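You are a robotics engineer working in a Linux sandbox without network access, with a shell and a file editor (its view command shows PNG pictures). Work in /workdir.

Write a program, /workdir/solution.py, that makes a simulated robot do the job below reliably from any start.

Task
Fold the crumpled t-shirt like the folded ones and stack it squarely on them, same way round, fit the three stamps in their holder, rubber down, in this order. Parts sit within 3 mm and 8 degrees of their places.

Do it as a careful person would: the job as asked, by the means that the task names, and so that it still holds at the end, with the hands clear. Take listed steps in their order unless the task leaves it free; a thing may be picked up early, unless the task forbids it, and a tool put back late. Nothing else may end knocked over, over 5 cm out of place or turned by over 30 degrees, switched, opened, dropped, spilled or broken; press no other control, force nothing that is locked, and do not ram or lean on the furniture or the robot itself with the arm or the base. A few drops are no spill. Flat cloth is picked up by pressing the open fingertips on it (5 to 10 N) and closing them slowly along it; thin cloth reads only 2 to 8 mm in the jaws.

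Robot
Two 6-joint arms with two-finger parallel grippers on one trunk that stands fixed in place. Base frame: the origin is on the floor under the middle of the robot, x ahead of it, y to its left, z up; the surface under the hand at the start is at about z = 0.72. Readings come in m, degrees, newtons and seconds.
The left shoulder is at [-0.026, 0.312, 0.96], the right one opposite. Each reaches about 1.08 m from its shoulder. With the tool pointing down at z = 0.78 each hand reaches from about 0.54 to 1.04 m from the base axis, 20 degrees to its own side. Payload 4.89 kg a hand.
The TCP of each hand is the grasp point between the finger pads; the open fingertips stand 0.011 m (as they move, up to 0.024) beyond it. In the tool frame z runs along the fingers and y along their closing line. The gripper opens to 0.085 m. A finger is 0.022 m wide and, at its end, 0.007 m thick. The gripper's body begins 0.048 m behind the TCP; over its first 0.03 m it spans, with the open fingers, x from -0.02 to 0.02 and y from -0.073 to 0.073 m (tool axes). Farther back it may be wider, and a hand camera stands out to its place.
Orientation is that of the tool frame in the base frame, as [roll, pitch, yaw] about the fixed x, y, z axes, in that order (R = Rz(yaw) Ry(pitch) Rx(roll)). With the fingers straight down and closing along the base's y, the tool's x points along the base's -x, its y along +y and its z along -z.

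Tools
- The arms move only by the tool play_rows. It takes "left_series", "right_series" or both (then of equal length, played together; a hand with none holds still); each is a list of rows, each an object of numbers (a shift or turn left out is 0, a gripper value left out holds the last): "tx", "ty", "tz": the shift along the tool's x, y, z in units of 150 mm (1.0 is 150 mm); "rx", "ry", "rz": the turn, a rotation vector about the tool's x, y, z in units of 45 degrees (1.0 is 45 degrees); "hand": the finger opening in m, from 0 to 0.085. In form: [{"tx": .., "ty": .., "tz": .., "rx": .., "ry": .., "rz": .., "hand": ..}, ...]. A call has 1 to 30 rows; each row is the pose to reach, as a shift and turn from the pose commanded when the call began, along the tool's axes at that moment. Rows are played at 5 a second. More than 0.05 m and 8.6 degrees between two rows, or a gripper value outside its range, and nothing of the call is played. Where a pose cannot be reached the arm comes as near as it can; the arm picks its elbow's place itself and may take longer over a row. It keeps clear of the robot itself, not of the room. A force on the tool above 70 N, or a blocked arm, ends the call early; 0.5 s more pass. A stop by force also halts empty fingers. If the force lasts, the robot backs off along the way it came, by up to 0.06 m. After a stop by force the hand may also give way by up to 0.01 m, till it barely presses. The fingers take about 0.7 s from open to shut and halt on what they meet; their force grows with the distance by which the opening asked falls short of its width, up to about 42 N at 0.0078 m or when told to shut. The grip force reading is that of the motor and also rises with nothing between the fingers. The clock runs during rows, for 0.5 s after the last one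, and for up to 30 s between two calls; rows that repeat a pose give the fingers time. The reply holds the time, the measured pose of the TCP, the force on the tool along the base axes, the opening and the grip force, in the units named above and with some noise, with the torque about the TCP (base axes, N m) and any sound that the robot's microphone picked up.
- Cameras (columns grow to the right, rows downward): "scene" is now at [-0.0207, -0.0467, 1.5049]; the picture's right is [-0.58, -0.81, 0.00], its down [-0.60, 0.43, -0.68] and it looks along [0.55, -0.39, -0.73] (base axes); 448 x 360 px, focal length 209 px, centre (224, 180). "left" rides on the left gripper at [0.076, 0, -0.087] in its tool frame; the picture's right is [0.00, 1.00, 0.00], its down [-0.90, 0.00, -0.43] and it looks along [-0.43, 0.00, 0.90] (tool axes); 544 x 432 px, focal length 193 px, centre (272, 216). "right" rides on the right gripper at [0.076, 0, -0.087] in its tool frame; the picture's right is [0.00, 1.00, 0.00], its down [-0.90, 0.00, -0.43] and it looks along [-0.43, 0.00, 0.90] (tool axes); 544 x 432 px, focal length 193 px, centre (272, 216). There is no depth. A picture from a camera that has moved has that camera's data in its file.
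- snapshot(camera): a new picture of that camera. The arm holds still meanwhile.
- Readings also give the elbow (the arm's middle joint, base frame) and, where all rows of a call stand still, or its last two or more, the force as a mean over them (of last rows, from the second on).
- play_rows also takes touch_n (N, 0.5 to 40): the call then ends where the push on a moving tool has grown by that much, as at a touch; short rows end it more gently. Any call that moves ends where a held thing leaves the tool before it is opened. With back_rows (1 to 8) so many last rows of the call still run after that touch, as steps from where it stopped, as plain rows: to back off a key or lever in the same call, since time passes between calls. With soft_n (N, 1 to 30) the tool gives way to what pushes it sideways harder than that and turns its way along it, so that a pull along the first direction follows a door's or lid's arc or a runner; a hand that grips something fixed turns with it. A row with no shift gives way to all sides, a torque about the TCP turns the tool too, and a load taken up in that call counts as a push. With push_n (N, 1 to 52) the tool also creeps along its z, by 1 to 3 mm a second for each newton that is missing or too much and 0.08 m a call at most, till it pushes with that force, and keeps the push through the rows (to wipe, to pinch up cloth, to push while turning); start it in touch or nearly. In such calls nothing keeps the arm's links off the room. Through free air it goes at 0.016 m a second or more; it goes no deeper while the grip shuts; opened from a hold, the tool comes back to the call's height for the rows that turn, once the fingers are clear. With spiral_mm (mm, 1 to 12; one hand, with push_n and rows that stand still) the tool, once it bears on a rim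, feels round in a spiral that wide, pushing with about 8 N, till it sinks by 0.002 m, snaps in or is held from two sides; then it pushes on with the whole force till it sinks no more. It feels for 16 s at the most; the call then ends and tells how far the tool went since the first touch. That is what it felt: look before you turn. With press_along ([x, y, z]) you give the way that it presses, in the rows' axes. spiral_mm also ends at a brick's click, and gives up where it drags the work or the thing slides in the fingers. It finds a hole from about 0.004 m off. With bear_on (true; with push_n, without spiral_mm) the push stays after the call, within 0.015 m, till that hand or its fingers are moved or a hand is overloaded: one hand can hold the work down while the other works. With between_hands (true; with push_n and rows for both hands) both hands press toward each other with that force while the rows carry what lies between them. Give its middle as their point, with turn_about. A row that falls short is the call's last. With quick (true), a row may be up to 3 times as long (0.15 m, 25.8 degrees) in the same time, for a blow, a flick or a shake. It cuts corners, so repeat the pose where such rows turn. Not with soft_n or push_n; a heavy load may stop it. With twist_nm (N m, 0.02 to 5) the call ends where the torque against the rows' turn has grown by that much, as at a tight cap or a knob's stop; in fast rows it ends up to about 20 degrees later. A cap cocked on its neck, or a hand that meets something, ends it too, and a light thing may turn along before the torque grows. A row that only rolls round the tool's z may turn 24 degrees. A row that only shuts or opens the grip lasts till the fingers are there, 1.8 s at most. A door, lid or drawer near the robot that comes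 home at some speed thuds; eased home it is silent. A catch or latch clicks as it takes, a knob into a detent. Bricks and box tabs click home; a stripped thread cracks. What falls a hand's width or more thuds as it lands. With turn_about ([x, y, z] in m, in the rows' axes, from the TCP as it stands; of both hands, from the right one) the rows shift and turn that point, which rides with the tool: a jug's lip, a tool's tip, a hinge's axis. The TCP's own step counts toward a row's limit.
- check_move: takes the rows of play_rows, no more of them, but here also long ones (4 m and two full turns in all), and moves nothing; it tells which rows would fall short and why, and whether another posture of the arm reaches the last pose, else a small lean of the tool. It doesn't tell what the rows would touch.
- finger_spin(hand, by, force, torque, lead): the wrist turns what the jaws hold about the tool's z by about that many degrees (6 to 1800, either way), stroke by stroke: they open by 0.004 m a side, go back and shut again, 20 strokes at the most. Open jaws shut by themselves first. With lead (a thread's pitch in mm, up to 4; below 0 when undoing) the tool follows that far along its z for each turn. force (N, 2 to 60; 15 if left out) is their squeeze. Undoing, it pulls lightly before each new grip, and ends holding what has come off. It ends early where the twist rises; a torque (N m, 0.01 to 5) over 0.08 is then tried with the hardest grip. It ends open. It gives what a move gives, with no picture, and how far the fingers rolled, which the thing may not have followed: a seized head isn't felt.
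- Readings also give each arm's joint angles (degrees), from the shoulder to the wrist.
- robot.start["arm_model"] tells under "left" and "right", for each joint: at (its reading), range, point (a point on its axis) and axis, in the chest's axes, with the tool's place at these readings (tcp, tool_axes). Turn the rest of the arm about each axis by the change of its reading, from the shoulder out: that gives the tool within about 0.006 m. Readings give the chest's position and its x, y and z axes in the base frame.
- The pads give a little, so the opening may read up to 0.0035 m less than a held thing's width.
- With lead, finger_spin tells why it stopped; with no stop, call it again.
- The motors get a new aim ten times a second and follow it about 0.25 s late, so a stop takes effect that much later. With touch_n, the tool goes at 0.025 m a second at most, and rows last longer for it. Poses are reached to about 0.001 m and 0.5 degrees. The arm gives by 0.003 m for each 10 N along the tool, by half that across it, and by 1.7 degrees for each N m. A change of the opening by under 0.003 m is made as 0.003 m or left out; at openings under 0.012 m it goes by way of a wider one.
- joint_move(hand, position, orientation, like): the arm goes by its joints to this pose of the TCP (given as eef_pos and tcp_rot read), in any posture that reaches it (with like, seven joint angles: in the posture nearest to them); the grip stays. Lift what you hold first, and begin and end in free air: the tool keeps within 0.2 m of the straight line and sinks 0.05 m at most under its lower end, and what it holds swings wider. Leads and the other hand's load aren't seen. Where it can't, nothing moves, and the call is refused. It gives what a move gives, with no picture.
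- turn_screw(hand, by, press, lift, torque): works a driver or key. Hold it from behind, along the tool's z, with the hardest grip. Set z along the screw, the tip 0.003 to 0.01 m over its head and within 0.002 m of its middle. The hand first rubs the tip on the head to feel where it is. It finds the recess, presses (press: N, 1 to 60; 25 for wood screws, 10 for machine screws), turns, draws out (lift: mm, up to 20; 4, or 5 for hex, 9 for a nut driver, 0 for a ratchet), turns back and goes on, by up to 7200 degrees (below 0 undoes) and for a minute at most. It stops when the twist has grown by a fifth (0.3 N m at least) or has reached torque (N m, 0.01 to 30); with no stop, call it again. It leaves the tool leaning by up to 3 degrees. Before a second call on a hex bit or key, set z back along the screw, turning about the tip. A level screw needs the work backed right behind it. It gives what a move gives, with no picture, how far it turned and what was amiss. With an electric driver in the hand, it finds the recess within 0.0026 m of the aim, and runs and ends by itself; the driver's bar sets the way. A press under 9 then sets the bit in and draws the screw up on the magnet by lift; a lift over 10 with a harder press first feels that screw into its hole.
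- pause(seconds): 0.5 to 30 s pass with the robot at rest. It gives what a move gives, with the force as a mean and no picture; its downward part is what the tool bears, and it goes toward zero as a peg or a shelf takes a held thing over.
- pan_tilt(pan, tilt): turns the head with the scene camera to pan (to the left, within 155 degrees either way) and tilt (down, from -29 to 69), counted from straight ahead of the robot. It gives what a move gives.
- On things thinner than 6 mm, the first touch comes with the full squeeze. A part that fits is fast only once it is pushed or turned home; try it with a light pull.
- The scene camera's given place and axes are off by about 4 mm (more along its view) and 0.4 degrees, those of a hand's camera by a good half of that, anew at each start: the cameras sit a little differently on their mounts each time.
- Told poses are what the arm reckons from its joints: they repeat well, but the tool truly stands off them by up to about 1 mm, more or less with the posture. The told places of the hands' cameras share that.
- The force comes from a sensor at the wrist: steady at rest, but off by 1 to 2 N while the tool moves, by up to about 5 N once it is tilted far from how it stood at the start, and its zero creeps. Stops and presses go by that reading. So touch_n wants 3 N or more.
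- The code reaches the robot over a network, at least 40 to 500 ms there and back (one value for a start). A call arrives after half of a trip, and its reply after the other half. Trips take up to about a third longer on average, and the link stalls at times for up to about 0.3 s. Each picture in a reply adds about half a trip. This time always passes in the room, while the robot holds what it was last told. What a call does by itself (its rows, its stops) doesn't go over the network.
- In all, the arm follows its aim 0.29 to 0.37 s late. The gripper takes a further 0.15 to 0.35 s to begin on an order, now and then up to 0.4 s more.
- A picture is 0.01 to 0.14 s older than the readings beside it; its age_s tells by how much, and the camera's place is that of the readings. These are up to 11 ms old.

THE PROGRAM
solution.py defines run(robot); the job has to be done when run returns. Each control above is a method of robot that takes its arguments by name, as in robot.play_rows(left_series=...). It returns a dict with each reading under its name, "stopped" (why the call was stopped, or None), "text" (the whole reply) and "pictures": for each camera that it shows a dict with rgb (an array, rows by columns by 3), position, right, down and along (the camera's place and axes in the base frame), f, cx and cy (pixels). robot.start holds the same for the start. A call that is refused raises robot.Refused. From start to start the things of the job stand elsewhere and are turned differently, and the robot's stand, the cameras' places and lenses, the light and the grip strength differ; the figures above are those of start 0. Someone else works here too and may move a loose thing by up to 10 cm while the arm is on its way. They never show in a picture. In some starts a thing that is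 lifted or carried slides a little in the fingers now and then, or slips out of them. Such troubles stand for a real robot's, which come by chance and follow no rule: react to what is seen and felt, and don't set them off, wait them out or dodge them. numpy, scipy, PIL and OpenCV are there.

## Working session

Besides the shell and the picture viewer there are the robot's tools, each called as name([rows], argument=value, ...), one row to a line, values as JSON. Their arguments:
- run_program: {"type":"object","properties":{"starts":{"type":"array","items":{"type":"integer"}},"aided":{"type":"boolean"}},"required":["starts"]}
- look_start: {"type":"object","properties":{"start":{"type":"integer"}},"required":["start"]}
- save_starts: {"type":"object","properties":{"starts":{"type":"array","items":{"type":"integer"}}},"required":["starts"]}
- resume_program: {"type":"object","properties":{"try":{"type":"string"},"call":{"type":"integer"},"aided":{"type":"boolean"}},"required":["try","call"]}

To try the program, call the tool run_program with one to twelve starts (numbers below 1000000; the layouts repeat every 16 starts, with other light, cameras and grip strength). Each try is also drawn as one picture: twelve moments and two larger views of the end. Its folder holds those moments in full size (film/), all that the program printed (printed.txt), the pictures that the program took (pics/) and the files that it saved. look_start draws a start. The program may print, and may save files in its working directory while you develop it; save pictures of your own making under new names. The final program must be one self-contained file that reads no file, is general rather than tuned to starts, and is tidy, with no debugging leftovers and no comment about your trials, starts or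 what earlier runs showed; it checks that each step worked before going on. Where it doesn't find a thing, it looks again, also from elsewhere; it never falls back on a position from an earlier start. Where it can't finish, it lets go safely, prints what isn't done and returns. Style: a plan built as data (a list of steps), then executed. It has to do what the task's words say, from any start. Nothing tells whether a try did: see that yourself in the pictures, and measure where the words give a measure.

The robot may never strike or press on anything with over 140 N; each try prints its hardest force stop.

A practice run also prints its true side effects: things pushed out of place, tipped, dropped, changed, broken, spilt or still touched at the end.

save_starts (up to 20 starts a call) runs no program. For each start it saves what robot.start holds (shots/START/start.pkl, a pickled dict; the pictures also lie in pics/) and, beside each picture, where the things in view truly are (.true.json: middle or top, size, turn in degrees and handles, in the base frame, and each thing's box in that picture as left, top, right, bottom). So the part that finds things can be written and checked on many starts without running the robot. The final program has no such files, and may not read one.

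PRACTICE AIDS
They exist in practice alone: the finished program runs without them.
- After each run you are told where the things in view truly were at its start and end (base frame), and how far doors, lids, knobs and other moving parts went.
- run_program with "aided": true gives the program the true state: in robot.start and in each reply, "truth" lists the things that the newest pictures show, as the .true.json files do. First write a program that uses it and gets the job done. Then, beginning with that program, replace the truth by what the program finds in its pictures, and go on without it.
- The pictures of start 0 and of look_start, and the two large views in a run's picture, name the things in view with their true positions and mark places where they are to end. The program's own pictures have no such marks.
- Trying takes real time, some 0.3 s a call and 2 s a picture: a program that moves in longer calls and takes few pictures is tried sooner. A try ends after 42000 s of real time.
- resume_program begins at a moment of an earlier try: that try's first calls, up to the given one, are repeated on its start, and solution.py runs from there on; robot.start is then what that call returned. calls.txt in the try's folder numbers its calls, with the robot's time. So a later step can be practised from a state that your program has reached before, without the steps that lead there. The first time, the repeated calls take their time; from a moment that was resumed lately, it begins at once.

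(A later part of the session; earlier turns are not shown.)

```bash
cd /workdir; ls; wc -l src/*; ls runs | tail -8
```

```text
dev
pics
runs
shots
solution.py
src
start0
tmp
   320 src/a_base.py
   147 src/b_see.py
    95 src/c_parts.py
   190 src/c_shirt.py
   109 src/d_room.py
   243 src/e_ways.py
   133 src/f_worker.py
   109 src/g_find.py
   302 src/h_spread.py
   283 src/i_fold.py
   155 src/j_stamps.py
    47 src/k_plan.py
  2133 total
030_start138
030_start139
031_start140
031_start146
031_start147
031_start148
031_start149
031_start150
```

View /workdir/tmp/a.png

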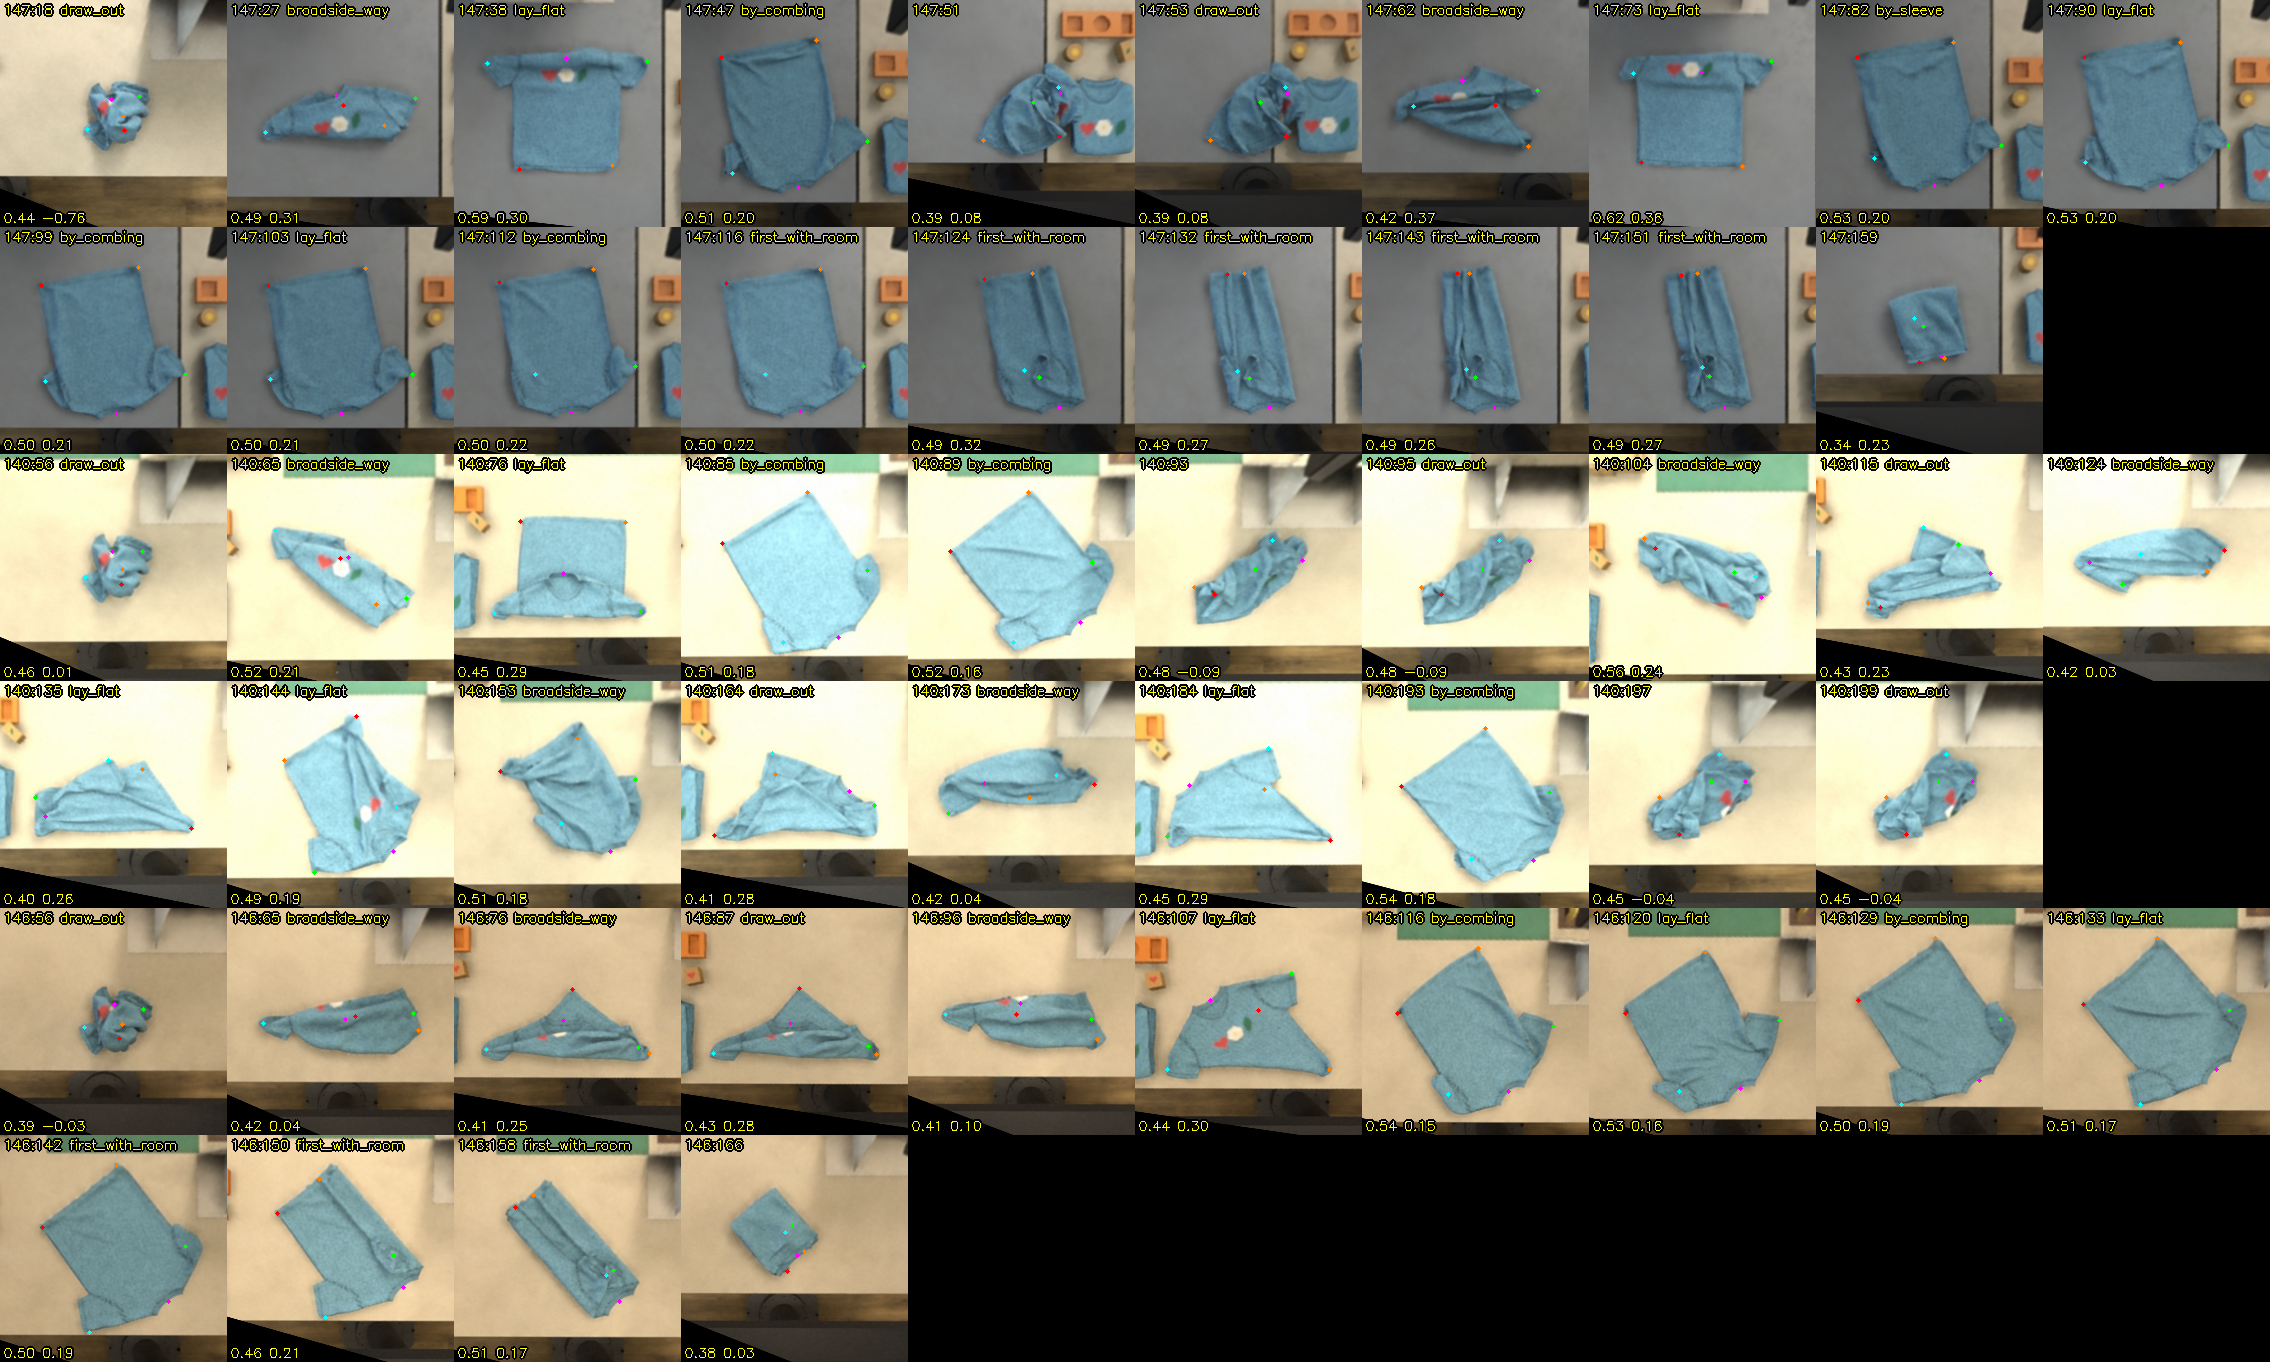

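```bash
cd /workdir; cat src/h_spread.py
```

```text
# ---------------------------------------------------------------- steps: spreading the shirt out

PINCH_DEPTH = 0.03
DROP, USUAL_SLACK = 0.31, 0.08
MIRRORS = np.array([(1, 1), (1, -1)])

Hold = namedtuple("Hold", "corner inwards length")
HEM_HOLD = Hold(vec(-SHIRT_LENGTH, 0.125), vec(1, 0), 0.41)
SLACK_HOLD = Hold(vec(-SHIRT_LENGTH, 0.1), vec(1, 0), 0.41)
SHOULDER_HOLD = Hold(vec(-0.041, 0.122), vec(-0.92, -0.39), 0.37)


def pinch_pose(edge, inwards, depth=PINCH_DEPTH, z=TABLE_Z):
    """Where the fingertips meet when they take an edge; they lean a little towards the cloth."""
    return pose(edge + depth * inwards, z + 0.002, bearing(inwards) - 90, 3 * inwards)


def lay_track(end, yaw, along, length, lean=30, rest=0.014, drag=0.04, z=TABLE_Z):
    """Lays hanging cloth of this length down by drawing it along; its leading face comes to lie below."""
    behind = vec(length + drag, length + drag - 0.02, (length + drag + 0.05) / 2, 0.07, 0)
    heights = vec(length + 0.04, length - 0.01, length / 2 + 0.02, 0.05, rest)
    return pose(end - behind[:, None] * along, z + heights, yaw, np.outer(vec(0, 0, 0.35, 0.7, 1), -lean * along))


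def lay_down(work, poses, first, sweep=0.0):
    """Follows a way that ends with a lay track, and lets go."""
    work.carry(*legs_of(poses, BRISK, first, -5))
    work.shirt_near = np.mean([p[::BETWEEN][[-4, -1], :2] for p in poses.values()], (0, 1))
    work.move(*legs_of(poses, 0.3, -5, -2), *legs_of(poses, GENTLE, -2))
    work.release(sweep=sweep)


def lifted_ends(starts):
    """Tracks from pinches at the two ends of a drawn-out shirt up, and apart till it is taut."""
    line = unit(starts[::-1, :2] - starts[:, :2])
    lifts = pose(starts[:, :2] + 0.015 * line, TABLE_Z + DROP + 0.08, bearing(line) - 90)
    return np.stack([starts, lifts, lifts - pose(USUAL_SLACK / 2 * line, 0)], 1)


def draw_out(work, cloth, starts, span=0.04):
    """Lifts the shirt by the first of these pinches that is in reach, and draws it out, the print's heart to the left."""
    length = 0.49
    places, clear = work.room.places(mirrored([(0.06, 0.04), (-length, 0.11)]), 1200)
    next_holds = [lifted_ends(np.array([pinch_pose(vec(0, 0), vec(-1, 0)), pinch_pose(vec(-length, y), vec(1, 0))]))
                  for y in (0.07, -0.07)]
    fitness = soft_least(clear + 0.02, *(margins_of(work.room, tracks_at(hold, places)) for hold in next_holds))
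    lay = lay_track(vec(0, 0), 90, vec(1, 0), length, lean=20, drag=0.0)
    lay[0, 2] += 0.05
    for start in starts:
        by_leaf = cloth.print and (start[:2] - cloth.print.middle) @ turned(cloth.print.collarwards, -90) > 0.1
        foot_distances = [norm(places[:, :2] - foot) + 9 * (norm(start[:2] - foot) > 1.0) for foot in ARM_FOOT.values()]
        upright = 0.2 * (1.15 - np.min(foot_distances, 0))
        merits = soft_least(fitness, upright, (-0.07 if by_leaf else 0.07) * heading(places[:, 2])[:, 1])
        good = np.argsort(-merits)[:150]
        first = [[start, pose(start[:2], lay[0, 2], start[3])]]
        way = best_way(work.room, chained(first, tracks_at([lay], places[good])), merits[good])
        if way.margin > ENOUGH:
            work.pinch(way, span)
            lay_down(work, way.poses, 0)
            work.uses.clear()
            return True
    return False


def by_tip(work, cloth):
    """Draws the shirt out by a cuff, or else by whatever stands out."""
    cuff, tips = cloth.find(CUFF), cloth.tips()[:6]
    if cuff.share > 0.92:
        tips = np.vstack([cloth.nearest(cuff.at((-0.108, 0.236))), tips])
    tips = [tip for tip in tips if work.room.clearance(tip) > -0.03][work.uses[by_tip] // 3:]
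    return draw_out(work, cloth, [pinch_pose(tip, unit(cloth.inwards(tip) + unit(cloth.middle - tip)), 0.035) for tip in tips])


def onward_margins(work, places, face_up):
    """The margins for taking a shirt, laid down broadside at these places, by its hem to where it is folded."""
    hem = tracks_at([[pinch_pose(vec(-0.33, y), vec(1, 0))] for y in (0.125, -0.125)], places)
    flat_place = work.flat_places[0][0]
    lay = tracks_at(flat_tracks(HEM_HOLD, face_up), flat_place)
    turn = abs(wrap(places[:, 2] + 180 * face_up - flat_place[2]))
    return soft_least(margins_of(work.room, chained(hem, lay[:, :, -1:])) + 0.01, 0.0006 * (90 - turn))


def broadside_way(work, cloth, ends):
    """The best way from pinches at the two ends up, apart and down; the first end is taken for the heart's."""
    first = lifted_ends(np.array([pinch_pose(end, unit(cloth.inwards(end) + unit(far - end)))
                                  for end, far in (ends, ends[::-1])]))
    half = norm(first[0, -1, :2] - first[1, -1, :2]) / 2
    places, clear = work.room.places(mirrored([(0.03, half + 0.01), (-0.17, 0.19), (-0.34, 0.14)]), 1500)
    lays = [lay_track(vec(0, y), -90 - 90 * np.sign(y), vec(1, 0), DROP, 0, 0.012, 0.01) for y in (half, -half)]
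    choices, merits = [], []
    for face_up in (True, False):
        fitness = soft_least(clear + 0.02, onward_margins(work, places, face_up))
        good = np.argsort(-fitness)[:120]
        choices.append(chained(first if face_up else first[::-1], tracks_at(lays, places[good])))
        merits.append(fitness[good])
    return best_way(work.room, np.vstack(choices), np.concatenate(merits))


def by_ends(work, cloth):
    """Pulls a drawn-out shirt taut between its ends, and lays it down broadside."""
    ends = cloth.ends()
    if norm(ends[0] - ends[1]) < 0.38 or cloth.area > 0.7 * SHIRT_AREA:
        return False
    ways = (broadside_way(work, cloth, pair) for pair in (ends, ends[::-1]))
    way = next((way for way in ways if way.margin > ENOUGH), None)
    if not way:
        return False
    work.pinch(way)
    work.carry(*legs_of(way.poses, BRISK, 0, 1))
    wider = pull_taut(work) - 0.015 - USUAL_SLACK
    outwards = {hand: unit(way.poses[hand][:, :2] - way.poses[other(hand)][:, :2]) for hand in HANDS}
    lay_down(work, {hand: p + pose(outwards[hand] * wider / 2, 0) for hand, p in way.poses.items()}, 2)
    work.heart_end = min(way.poses.values(), key=lambda p: norm(p[0, :2] - ends[0]))[-1, :2]
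    return True


def pull_taut(work):
    """Draws the hands apart till the cloth between them pulls, and tells how far that was."""
    here = {hand: work.pose(hand) for hand in HANDS}
    apart = {hand: p + pose(0.09 * unit(p[:2] - here[other(hand)][:2]), 0) for hand, p in here.items()}
    work.play(Leg(apart, 0.05), touch_n=3)
    return sum(norm(work.pose(hand)[:2] - p[:2]) for hand, p in here.items())


def flat_tracks(hold, face_up):
    """Tracks, in the shirt's own frame, that lay it on its face from a hold at two corners."""
    along = vec(-np.sign(hold.inwards[0]), 0)
    return [lay_track((corner + PINCH_DEPTH * inwards) * (1, -1 if face_up else 1),
                      bearing(inwards) - 90 + 180 * face_up, along, hold.length, 10, 0.011)
            for corner, inwards in zip(hold.corner * MIRRORS, hold.inwards * MIRRORS)]


def lay_flat(work, cloth, hold, corners, angle):
    """Lifts the shirt by two corners of one end, and lays it down where it can be folded."""
    if cloth.print or hold is not HEM_HOLD or work.heart_end is None:
        face_up = bool(cloth.print) and cloth.print.collarwards @ heading(angle) > 0
    else:
        face_up = (work.heart_end - corners.mean(0)) @ heading(angle + 90) > 0
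    onwards, firsts = np.sign(hold.inwards[0]) * heading(angle), []
    for corner, inwards in zip(corners, turned(hold.inwards * MIRRORS, angle)):
        start = pinch_pose(cloth.edge(corner, inwards, 0.015), inwards)
        firsts.append([start, pose(start[:2] + 0.08 * onwards, TABLE_Z + hold.length + 0.06, start[3])])
    places, fitness = work.flat_places
    way = best_way(work.room, chained(firsts, tracks_at(flat_tracks(hold, face_up), places)), fitness)
    if way.margin < BARELY:
        return False
    work.pinch(way)
    work.combed.clear()
    lay_down(work, way.poses, 0, 0.045 * face_up)
    return True


def by_edge(work, cloth, shape, hold):
    fit = cloth.find(shape)
    found = fit.share > 0.93 and cloth.area > 0.45 * SHIRT_AREA
    return found and lay_flat(work, cloth, hold, fit.at(hold.corner * MIRRORS), fit.place[2])


def by_hem(work, cloth):
    return by_edge(work, cloth, HEM, HEM_HOLD)


def by_shoulders(work, cloth):
    return by_edge(work, cloth, SHOULDERS, SHOULDER_HOLD)


def by_corner(work, cloth):
    """Takes a shirt that lies in a triangle by the slack edge at its narrow tip, which is the hem."""
    edge = cloth.slack_edge()
    if not edge or cloth.area < 0.5 * SHIRT_AREA:
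        return False
    tip, along = edge
    angle = bearing(along) + 90 * np.sign((cloth.middle - tip) @ turned(along, 90))
    corners = tip + 0.13 * along + turned(vec(0, SLACK_HOLD.corner[1]) * MIRRORS, angle)
    return lay_flat(work, cloth, SLACK_HOLD, corners, angle)


def off_pile(work):
    """Draws a shirt that lies on the pile back onto the table."""
    work.cloth = stack_seen(work)
    ends = [pinch_pose(placed(vec(x, 0), work.pile), way * heading(work.pile[2]), 0.045, PILE_Z)
            for x, way in ((-0.012, -1), (-PACKET_LENGTH, 1))]
    if not draw_out(work, work.cloth, np.roll(ends, work.setbacks, 0), 0.06):
        raise Setback("the shirt is out of reach")


def back_of(cloth):
    """The fit of a shirt that lies spread out on its face, or None."""
    fit = not cloth.print and cloth.area > 0.8 * SHIRT_AREA and cloth.find(BODY)
    return fit if fit and fit.share > 0.95 else None


def rolled_sides(cloth, place):
    """The sides on which the shoulder is rolled under."""
    depths = cloth.grid.read(cloth.grid.depth(cloth.mask | cloth.ignored), placed(vec(-0.058, 0.155) * MIRRORS, place))
    return vec(1, -1)[depths < -0.018]


def by_sleeve(work, cloth):
    """Draws a sleeve out from under the body, where its cuff shows."""
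    fit = back_of(cloth)
    for side in rolled_sides(cloth, fit.place) if fit else ():
        outline = unplaced(cloth.outline, fit.place)
        out = np.where(abs(outline[:, 0] + 0.17) < 0.09, side * outline[:, 1], 0)
        start = pinch_pose(outline[out > out.max() - 0.004].mean(0), vec(0, -side), 0.018)
        track = [start, raised(start, 0.012), pose((-0.125, 0.215 * side), TABLE_Z + 0.012, start[3])]
        way = best_way(work.room, tracks_at([track], fit.place))
        if out.max() > 0.162 and way.margin > ENOUGH:
            work.pinch(way)
            work.move(*legs_of(way.poses, 0.1))
            work.release()
            return True
    return False


def doubled_sides(cloth, place):
    """The sides on which the sleeve lies doubled back on top: short, and creased or with a corner at the shoulder."""
    (x, y), creases = unplaced(cloth.outline, place).T, abs(cloth.shading(0.002, 0.005)) > 0.03

    def doubled(side):
        upper, lower = ((side * y * (abs(x - level_x) < 0.028)).max() for level_x in (-0.06, -0.176))
        return upper > lower + 0.015 or cloth.share(creases, place, (-0.115, 0.2 * side), (0.065, 0.055)) > 0.25

    return [side for side in (1, -1) if (side * y).max() < 0.205 and doubled(side)]


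def skimming(spots, height, yaw, lean):
    """Poses of the shut fingertips at which their lowest corner is so high above the table."""
    return pose(spots, TABLE_Z + height + abs(np.sin(np.radians(turned(lean, -yaw)))) @ (0.011, 0.007), yaw, lean)


def combing_tracks(side, end):
    """Choices of tracks for a hand that combs out to this end and one that holds the shirt down, and their merits."""
    start = vec(-0.08, 0.085 * side)
    outwards = unit(end - start)
    leans = [out * outwards + (collarwards, 0) for out in (15, 0) for collarwards in (0, 15, 28)]
    combs = [skimming([start, end], 0.0055, bearing(outwards) - 90, lean) for lean in leans]
    holds = [skimming([(x, -0.09 * side)] * 2, 0, yaw, lean) for x in (-0.07, -0.12) for yaw in (0, 90) for lean in leans]
    tracks = np.array(list(itertools.product(combs, holds)))
    return tracks, 0.03 - norm(tracks[:, :, 0, 4:] - 15 * outwards) @ (0.0006, 0.0002)


def by_combing(work, cloth):
    """Combs a sleeve that lies doubled back outwards with shut fingers, while the other hand holds the shirt."""
    fit = back_of(cloth)
    for side in set(doubled_sides(cloth, fit.place) if fit else ()) - work.combed:
        ends = [vec(-0.12, y * side) for y in (0.25, 0.235, 0.22)]
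        ends = [end for end in ends if work.room.from_things(placed(end, fit.place)) > 0.012]
        if not ends:
            continue
        tracks, merits = combing_tracks(side, ends[0])
        way = best_way(work.room, tracks_at(tracks, fit.place), merits, may_lean=False)
        if way.margin > ENOUGH:
            first, last = ({hand: p[k] for hand, p in way.poses.items()} for k in (0, -1))
            work.combed.add(side)
            work.travel({hand: raised(p, 0.04) for hand, p in first.items()}, dict.fromkeys(HANDS, 0.0))
            work.cloth = None
            work.move(Leg(first, 0.08), grip_leg(HANDS, 0.0), Leg(last, 0.15),
                      Leg({hand: raised(p, 0.04) for hand, p in last.items()}, GENTLE))
            return True
    return False


def is_smooth(cloth, fit):
    creased = cloth.share(abs(cloth.shading(0.003, 0.014)) > 0.04, fit.place, (-0.225, 0), (0.165, 0.1))
    sleeves_out = not len(rolled_sides(cloth, fit.place)) and not doubled_sides(cloth, fit.place)
    return fit.bend() < 0.02 and creased < 0.065 and sleeves_out


HOLDS = {by_sleeve: 2, by_combing: 5, by_hem: 3, by_shoulders: 1, by_corner: 2, by_ends: 2, by_tip: 8}
SMOOTHING = (by_sleeve, by_combing, by_hem)


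def take_hold(work, cloth, holds):
    """Moves the shirt by the first of these holds that it offers, and that has not been tried too often."""
    for hold in holds:
        work.uses[hold] += 1
        if work.uses[hold] <= HOLDS[hold] and hold(work, cloth):
            return True
        work.uses[hold] -= 1
    return False


def spread_shirt(work):
    """Takes the best hold that the shirt offers, again and again, till it lies flat on its face within reach."""
    for _ in range(20):
        cloth = find_shirt(work)
        if not cloth:
            off_pile(work)
            continue
        fit = back_of(cloth)
        margin = folding_margins(work.room, fit.place, unplaced(cloth.outline, fit.place)) if fit else -np.inf
        if margin < HARDLY:
            if not take_hold(work, cloth, HOLDS):
                raise Setback("the shirt offers no hold within reach")
        elif margin > BARELY and is_smooth(cloth, fit) or not take_hold(work, cloth, SMOOTHING):
            work.shirt_angle = fit.place[2]
            work.uses.clear()
            return
    raise Setback("the shirt will not lie flat")
```

```bash
cd /workdir; ls runs/031_start140 | head -20; grep -n -E "^ *(4[6-9]|5[0-3]) " runs/031_start147/calls.txt | cut -c1-200; grep -n -B2 -A14 "by_combing" runs/031_start147/log.txt | cut -c1-220 | head -60
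```

```text
calls.txt
film
film.png
log.txt
pics
printed.txt
s002_left_survey.json
s002_left_survey.png
s003_right_survey.json
s003_right_survey.png
s005_scene_survey.json
s005_scene_survey.png
s007_left_survey.json
s007_left_survey.png
s008_right_survey.json
s008_right_survey.png
s010_left_survey.json
s010_left_survey.png
s011_right_survey.json
s011_right_survey.png
46:46 152.4 s play_rows
47:47 152.9 s snapshot
48:48 163.4 s play_rows
49:49 167.0 s play_rows
50:50 171.6 s play_rows
51:51 172.0 s snapshot
52:52 174.2 s play_rows
53:53 174.7 s snapshot
65-  # back_of find ['BODY'] 1.00 [   0.288    0.19  -167.323] area 1.01 print False cpu 1.6
66-  # doubled [] [-1]
67:  # by_combing best_way 0.047 apart@0.0:67,lnear@1.0:70 {'left': ([0.35, 0.29, 0.75, -0.95], [0.36, 0.46, 0.75, -0.95, -14.39, 11.71]), 'right': ([0.38, 0.11, 0.75, 102.68], [0.38, 0.11, 0.75, 102.68, 0.25, 15.0])} cp
68:48 by_combing left=16 right=16 real 30 t 163.4  l [0.3518, 0.2876, 0.7937] F[0.1, -0.5, 0.4] g0.0/35.8 r [0.3687, 0.1151, 0.7886] F[-0.5, 1.0, 0.1] g0.0/35.4
69:49 by_combing left=13 right=13 real 84 t 167.0  l [0.3561, 0.4487, 0.7906] F[3.1, -29.7, -1.3] g0.0/35.7 r [0.3748, 0.1205, 0.7877] F[-3.5, 30.1, -0.7] g0.0/35.5
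70-50 look left=16 right=16 real 69 t 171.6  l [0.4968, 0.2242, 1.2525] F[-0.1, -0.1, -0.4] g0.0853/0.0 r [0.0179, -0.7631, 1.228] F[-0.1, 0.0, 0.0] g0.0/36.0
71-51 snap left find_shirt-look 0.34 0.779
72-52 look left=3 right=3 real 4 t 174.2  l [0.3771, 0.0774, 1.2589] F[0.5, 0.2, -0.7] g0.0853/0.0 r [0.02, -0.7705, 1.2] F[-0.2, -0.3, 0.2] g0.0/36.1
73-53 snap left find_shirt-look 0.34 0.779
74-  # by_edge find ['HEM'] 0.79 [   0.16    -0.189 -132.952] area 0.29 print False cpu 0.5
75-  # by_edge find ['SHOULDERS'] 0.83 [ 0.443  0.153 47.698] area 0.29 print False cpu 0.4
76-  # by_tip find ['CUFF'] 0.82 [ 0.545  0.098 39.847] area 0.29 print False cpu 0.2
77-  # draw_out best_way 0.028 lfar@1.0:28,lself@4.0:77 {'left': ([0.51, 0.0, 0.75, -133.89], [0.42, 0.59, 0.76, 0.0, -0.0, -20.0])} cpu 0.5
78-54 pinch left=9 right=9 real 16 t 183.2  l [0.5205, -0.0101, 0.7966] F[0.1, 0.4, -0.3] g0.04/0.1 r [0.0202, -0.7704, 1.2002] F[-0.3, -0.2, 0.5] g0.0/35.3
79-55 pinch left=4 real 17 t 185.1  l [0.521, -0.0102, 0.7477] F[0.0, 0.1, 0.0] g0.04/0.5
80-56 snap left pinch-check_cloth_unmoved 0.33 0.779
81-57 pinch left=8 push_=6 real 83 t 188.4  l [0.5069, 0.002, 0.746] F[2.9, -6.3, 3.3] g0.0039/43.9
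82-58 carry left=16 real 119 t 192.8  l [0.421, 0.0839, 1.3234] F[0.2, -0.2, -0.9] g0.0036/43.4
83-59 lay_down left=15 real 153 t 196.9  l [0.4202, 0.5886, 0.7577] F[1.4, -0.9, -0.7] g0.0036/44.0
--
143-  # back_of find ['BODY'] 1.00 [   0.278    0.207 -169.343] area 0.99 print False cpu 0.9
144-  # doubled [-1] [-1]
145:  # by_combing best_way 0.047 lnear@1.0:66,apart@0.0:67 {'left': ([0.35, 0.3, 0.75, -2.97], [0.36, 0.47, 0.75, -2.97, -13.96, 12.21]), 'right': ([0.36, 0.12, 0.75, 100.66], [0.36, 0.12, 0.75, 100.66, 0.78, 14.98])} c
146:100 by_combing left=16 right=16 real 21 t 332.2  l [0.3463, 0.2994, 0.7928] F[0.6, -0.5, 1.0] g0.0/35.7 r [0.3576, 0.1267, 0.7892] F[-0.6, 1.1, 0.0] g0.0/34.5
147:101 by_combing left=13 right=13 real 38 t 335.9  l [0.3553, 0.4695, 0.7926] F[0.3, -0.4, -0.1] g0.0/35.7 r [0.3636, 0.1253, 0.7858] F[-0.7, 0.5, -0.6] g0.0/34.7
148-102 look left=16 right=16 real 13 t 340.2  l [0.4906, 0.2389, 1.2571] F[0.6, 0.3, -0.4] g0.0853/0.0 r [0.02, -0.7693, 1.2006] F[-0.2, -0.4, 0.3] g0.0/33.8
149-103 snap left find_shirt-look 0.92 0.744
150-  # back_of find ['BODY'] 1.00 [   0.279    0.21  -169.709] area 0.99 print False cpu 1.0
151-  # spread_shirt folding_margins 0.017 cpu 0.7
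152-  # back_of find ['BODY'] 1.00 [   0.279    0.21  -169.709] area 0.99 print False cpu 1.0
153-  # back_of find ['BODY'] 1.00 [   0.279    0.21  -169.709] area 0.99 print False cpu 0.9
154-  # doubled [-1] [-1]
155-  # by_edge find ['HEM'] 1.00 [   0.282    0.209 -169.455] area 0.99 print False cpu 0.5
156-  # lay_flat best_way 0.035 rfar@6.0:38,lself@1.8:48 {'right': ([0.69, 0.16, 0.75, 100.54], [0.7, 0.16, 0.75, 100.77, -6.11, 1.47]), 'left': ([0.65, 0.41, 0.75, -79.46], [0.66, 0.41, 0.75, -79.23, -9.82, -1.87])} cpu
157-104 pinch left=20 right=20 real 23 t 350.7  l [0.6677, 0.4118, 0.7977] F[0.7, -0.1, 0.1] g0.0395/0.1 r [0.7121, 0.1598, 0.7996] F[-0.6, -0.2, 0.6] g0.04/0.0
158-105 pinch left=4 right=4 real 8 t 352.6  l [0.6675, 0.4117, 0.7473] F[0.5, -0.1, 0.1] g0.0395/0.0 r [0.7131, 0.1586, 0.7475] F[-0.6, -0.3, 0.6] g0.04/0.1
159-106 snap right pinch-check_cloth_unmoved 0.92 0.744
160-107 pinch left=8 right=8 push_=6 real 67 t 356.6  l [0.648, 0.4076, 0.7459] F[2.0, 1.0, 4.3] g0.0031/44.0 r [0.6938, 0.1555, 0.7461] F[1.5, 0.5, 6.7] g0.0039/9.0
161-108 carry left=14 right=14 real 74 t 360.7  l [0.2122, 0.3218, 1.1931] F[1.0, 0.0, 0.1] g0.0031/43.6 r [0.2602, 0.0739, 1.1952] F[-0.1, -0.4, 0.0] g0.0036/7.7
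--
169-  # back_of find ['BODY'] 1.00 [   0.278    0.21  -170.023] area 0.95 print False cpu 1.0
170-  # doubled [-1] [-1]
171:  # by_combing best_way 0.047 apart@0.0:67,lnear@0.8:68 {'left': ([0.35, 0.3, 0.75, -3.65], [0.36, 0.47, 0.75, -3.65, -13.82, 12.37]), 'right': ([0.36, 0.13, 0.75, 99.98], [0.36, 0.13, 0.75, 99.98, 0.95, 14.97])} cpu
172:113 by_combing left=16 right=16 real 32 t 382.7  l [0.3484, 0.3026, 0.7926] F[0.6, 0.1, 0.3] g0.0/34.4 r [0.3604, 0.1265, 0.7827] F[-0.9, 0.9, -0.1] g0.0/35.3
173:114 by_combing left=13 right=13 real 46 t 386.4  l [0.3586, 0.4714, 0.7929] F[-0.5, 0.1, 0.1] g0.0/34.8 r [0.3622, 0.1274, 0.7861] F[-1.0, 0.7, -0.9] g0.0/35.9
174-115 look left=16 right=16 real 16 t 390.9  l [0.4949, 0.2369, 1.2563] F[0.4, 0.2, -0.1] g0.0848/0.2 r [0.0217, -0.7716, 1.1982] F[-0.4, -0.1, 0.5] g0.0/35.2
175-116 snap left find_shirt-look 0.87 0.748
176-  # back_of find ['BODY'] 1.00 [   0.276    0.218 -171.371] area 0.95 print False cpu 1.5
177-  # spread_shirt folding_margins 0.019 cpu 1.2
178-  # back_of find ['BODY'] 1.00 [   0.276    0.218 -171.371] area 0.95 print False cpu 1.8
179-  # by_sleeve best_way 0.017 lnear@2.0:17,lself@2.0:106 {'left': ([0.47, 0.39, 0.75, 8.63], [0.37, 0.45, 0.76, 8.63, 0.0, 0.0])} cpu 0.1
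180-  # back_of find ['BODY'] 1.00 [   0.276    0.218 -171.371] area 0.95 print False cpu 1.7
181-  # doubled [] [-1]
182-  # shirt_as find ['BODY'] 1.00 [   0.276    0.226 -172.634] area 0.95 print False cpu 0.3
183-  # shirt_as find [] 0.84 [   0.277    0.216 -170.562] area 0.95 print False cpu 0.2
184-  # shirt_as find ['HALF_OPEN'] 0.65 [   0.282    0.195 -179.607] area 0.95 print False cpu 0.2
185-  # first_with_room best_way 0.030 rself@3.5:30,apart@3.2:30 {'right': ([0.42, 0.04, 0.75, 9.86], [0.38, 0.26, 0.76, 9.86, 5.14, -29.56]), 'left': ([0.7, 0.16, 0.75, 9.86], [0.68, 0.26, 0.76, 9.86, 5.14, -29.56])} cp
186-117 pinch left=15 right=15 real 39 t 403.1  l [0.7024, 0.1413, 0.7973] F[0.0, -0.1, -0.3] g0.04/0.0 r [0.4286, 0.019, 0.7964] F[-1.1, -0.3, 0.4] g0.04/0.1
187-118 pinch left=4 right=4 real 16 t 404.9  l [0.7008, 0.1422, 0.7482] F[-0.2, 0.3, 0.2] g0.04/0.1 r [0.4261, 0.021, 0.7473] F[-0.6, 0.0, 0.7] g0.04/0.1
```

```bash
cd /workdir; for s in 140 146 147 148 149 150; do echo == $s; grep -E "^[0-9]+ by_combing|# doubled" runs/031_start$s/log.txt | cut -c1-200; done; cat dev/e24.py
```

```text
== 140
  # doubled [] [1, -1]
86 by_combing left=16 right=16 real 28 t 259.8  l [0.349, 0.1933, 0.7875] F[0.1, 0.0, 0.2] g0.0/19.2 r [0.3984, 0.019, 0.7911] F[0.0, -0.4, 0.1] g0.0/17.9
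87 by_combing left=13 right=13 real 37 t 263.1  l [0.3497, 0.1934, 0.7868] F[0.2, 0.2, -0.2] g0.0/19.9 r [0.5172, -0.103, 0.7905] F[0.2, -0.4, -0.2] g0.0/17.3
  # doubled [] [1, -1]
90 by_combing left=16 right=16 real 19 t 276.6  l [0.3453, 0.0917, 0.7897] F[0.2, -0.1, 0.4] g0.0/17.2 r [0.4475, -0.0488, 0.787] F[-0.5, -0.6, -0.7] g0.0/17.8
91 by_combing left=13 right=13 real 41 t 280.0  l [0.2678, 0.2417, 0.7908] F[2.9, -5.1, -0.9] g0.0/16.8 r [0.4492, -0.048, 0.7854] F[-3.0, 4.7, -1.0] g0.0/17.2
  # doubled [-1] [1, -1]
194 by_combing left=16 right=16 real 21 t 610.2  l [0.3397, 0.1176, 0.7919] F[0.1, -0.1, 1.1] g0.0/18.3 r [0.4374, -0.0291, 0.7833] F[0.2, -0.7, 0.3] g0.0/17.5
195 by_combing left=13 right=13 real 46 t 613.6  l [0.2675, 0.2663, 0.7933] F[7.6, -12.6, 0.0] g0.0/18.0 r [0.4369, -0.0249, 0.7854] F[-7.6, 12.8, -0.3] g0.0/17.6
== 146
  # doubled [] [1, -1]
117 by_combing left=16 right=16 real 21 t 372.1  l [0.3495, 0.1471, 0.7929] F[0.0, 0.1, 0.0] g0.0/20.3 r [0.4348, -0.0098, 0.7835] F[0.1, 1.0, 0.2] g0.0/20.2
118 by_combing left=13 right=13 real 45 t 375.6  l [0.2899, 0.3055, 0.7926] F[0.5, 0.1, -0.4] g0.0/20.8 r [0.4347, -0.0078, 0.7857] F[0.3, 1.7, -0.8] g0.0/19.8
  # doubled [] [-1]
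  # doubled [] [1]
130 by_combing left=16 right=16 real 29 t 420.1  l [0.3515, 0.1853, 0.7876] F[0.0, 1.3, -0.1] g0.0/18.7 r [0.4155, 0.0176, 0.7926] F[-0.5, 0.4, 0.3] g0.0/19.9
131 by_combing left=13 right=13 real 68 t 423.5  l [0.3524, 0.1867, 0.7866] F[0.2, 1.0, -0.5] g0.0/18.1 r [0.5438, -0.0933, 0.7899] F[0.1, 0.9, 0.5] g0.0/20.1
  # doubled [] [1]
== 147
  # doubled [] [-1]
48 by_combing left=16 right=16 real 30 t 163.4  l [0.3518, 0.2876, 0.7937] F[0.1, -0.5, 0.4] g0.0/35.8 r [0.3687, 0.1151, 0.7886] F[-0.5, 1.0, 0.1] g0.0/35.4
49 by_combing left=13 right=13 real 84 t 167.0  l [0.3561, 0.4487, 0.7906] F[3.1, -29.7, -1.3] g0.0/35.7 r [0.3748, 0.1205, 0.7877] F[-3.5, 30.1, -0.7] g0.0/35.5
  # doubled [] []
  # doubled [-1] [-1]
100 by_combing left=16 right=16 real 21 t 332.2  l [0.3463, 0.2994, 0.7928] F[0.6, -0.5, 1.0] g0.0/35.7 r [0.3576, 0.1267, 0.7892] F[-0.6, 1.1, 0.0] g0.0/34.5
101 by_combing left=13 right=13 real 38 t 335.9  l [0.3553, 0.4695, 0.7926] F[0.3, -0.4, -0.1] g0.0/35.7 r [0.3636, 0.1253, 0.7858] F[-0.7, 0.5, -0.6] g0.0/34.7
  # doubled [-1] [-1]
  # doubled [-1] [-1]
113 by_combing left=16 right=16 real 32 t 382.7  l [0.3484, 0.3026, 0.7926] F[0.6, 0.1, 0.3] g0.0/34.4 r [0.3604, 0.1265, 0.7827] F[-0.9, 0.9, -0.1] g0.0/35.3
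114 by_combing left=13 right=13 real 46 t 386.4  l [0.3586, 0.4714, 0.7929] F[-0.5, 0.1, 0.1] g0.0/34.8 r [0.3622, 0.1274, 0.7861] F[-1.0, 0.7, -0.9] g0.0/35.9
  # doubled [] [-1]
== 148
  # doubled [] [1, -1]
48 by_combing left=18 right=18 real 25 t 158.5  l [0.5411, 0.4125, 0.7874] F[-1.7, -0.6, 1.9] g0.0/34.8 r [0.4372, 0.2619, 0.7895] F[-0.2, 0.6, 1.4] g0.0/30.2
49 by_combing left=13 right=13 real 38 t 162.3  l [0.5398, 0.4135, 0.7879] F[-1.3, -0.2, 1.2] g0.0/34.9 r [0.4267, 0.0927, 0.7895] F[0.0, 0.5, 0.1] g0.0/30.4
  # doubled [1] [1]
== 149
  # doubled [-1] [-1]
48 by_combing left=16 right=16 real 23 t 150.1  l [0.4199, 0.296, 0.7907] F[0.4, -1.0, 0.8] g0.0/20.3 r [0.4161, 0.12, 0.7883] F[1.6, -0.1, 0.6] g0.0/17.9
49 by_combing left=13 right=13 real 68 t 153.6  l [0.4578, 0.4614, 0.7894] F[-0.1, -0.1, -0.4] g0.0/20.6 r [0.4144, 0.1209, 0.7859] F[0.5, -0.7, 0.0] g0.0/18.0
  # doubled [] []
== 150
  # doubled [-1] [-1]
100 by_combing left=14 right=14 real 20 t 271.6  l [0.5468, 0.1008, 0.7908] F[0.8, 0.2, -0.3] g0.0/23.8 r [0.5243, -0.0721, 0.7891] F[-0.3, 0.1, 0.1] g0.0/23.8
101 by_combing left=13 right=13 real 38 t 275.7  l [0.5977, 0.263, 0.791] F[0.6, 0.2, -0.4] g0.0/23.6 r [0.5244, -0.0726, 0.7859] F[-0.5, -0.4, -0.4] g0.0/24.1

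CAP=110; REDOS=1; OVERHANG=.006
def laid(work): seen(work,'laid',work.pile,PILE_Z)
def patted(work): seen(work,'pats',work.pile,PILE_Z)
def tucked(work): seen(work,'tuck',work.pile,PILE_Z); peek(work)
names=[s.name for s in PLAN]
PLAN.insert(names.index('check the stack'),Step('see3',tucked,needs='stack the shirt on the pile',attempts=1))
PLAN.insert(names.index('tuck in its sides'),Step('see2',patted,needs='stack the shirt on the pile',attempts=1))
PLAN.insert(names.index('square it up'),Step('see1',laid,needs='stack the shirt on the pile',attempts=1))
Cloth.collar_aside=traced(Cloth.collar_aside,lambda r,*a:'%.3f'%r)
doubled0=doubled_sides; FORCED=set()
def doubled_sides(cloth,place):
    real=doubled0(cloth,place)
    if where(1)!='by_combing' and 'by_combing' not in where(2): return real or ([1] if not FORCED and short(cloth,place) else [])
    FORCED.add(1); log('  # doubled',real,short(cloth,place)); return real or short(cloth,place)
def short(cloth,place):
    y=unplaced(cloth.outline,place)[:,1]; return [s for s in (1,-1) if (s*y).max()<.215]
```

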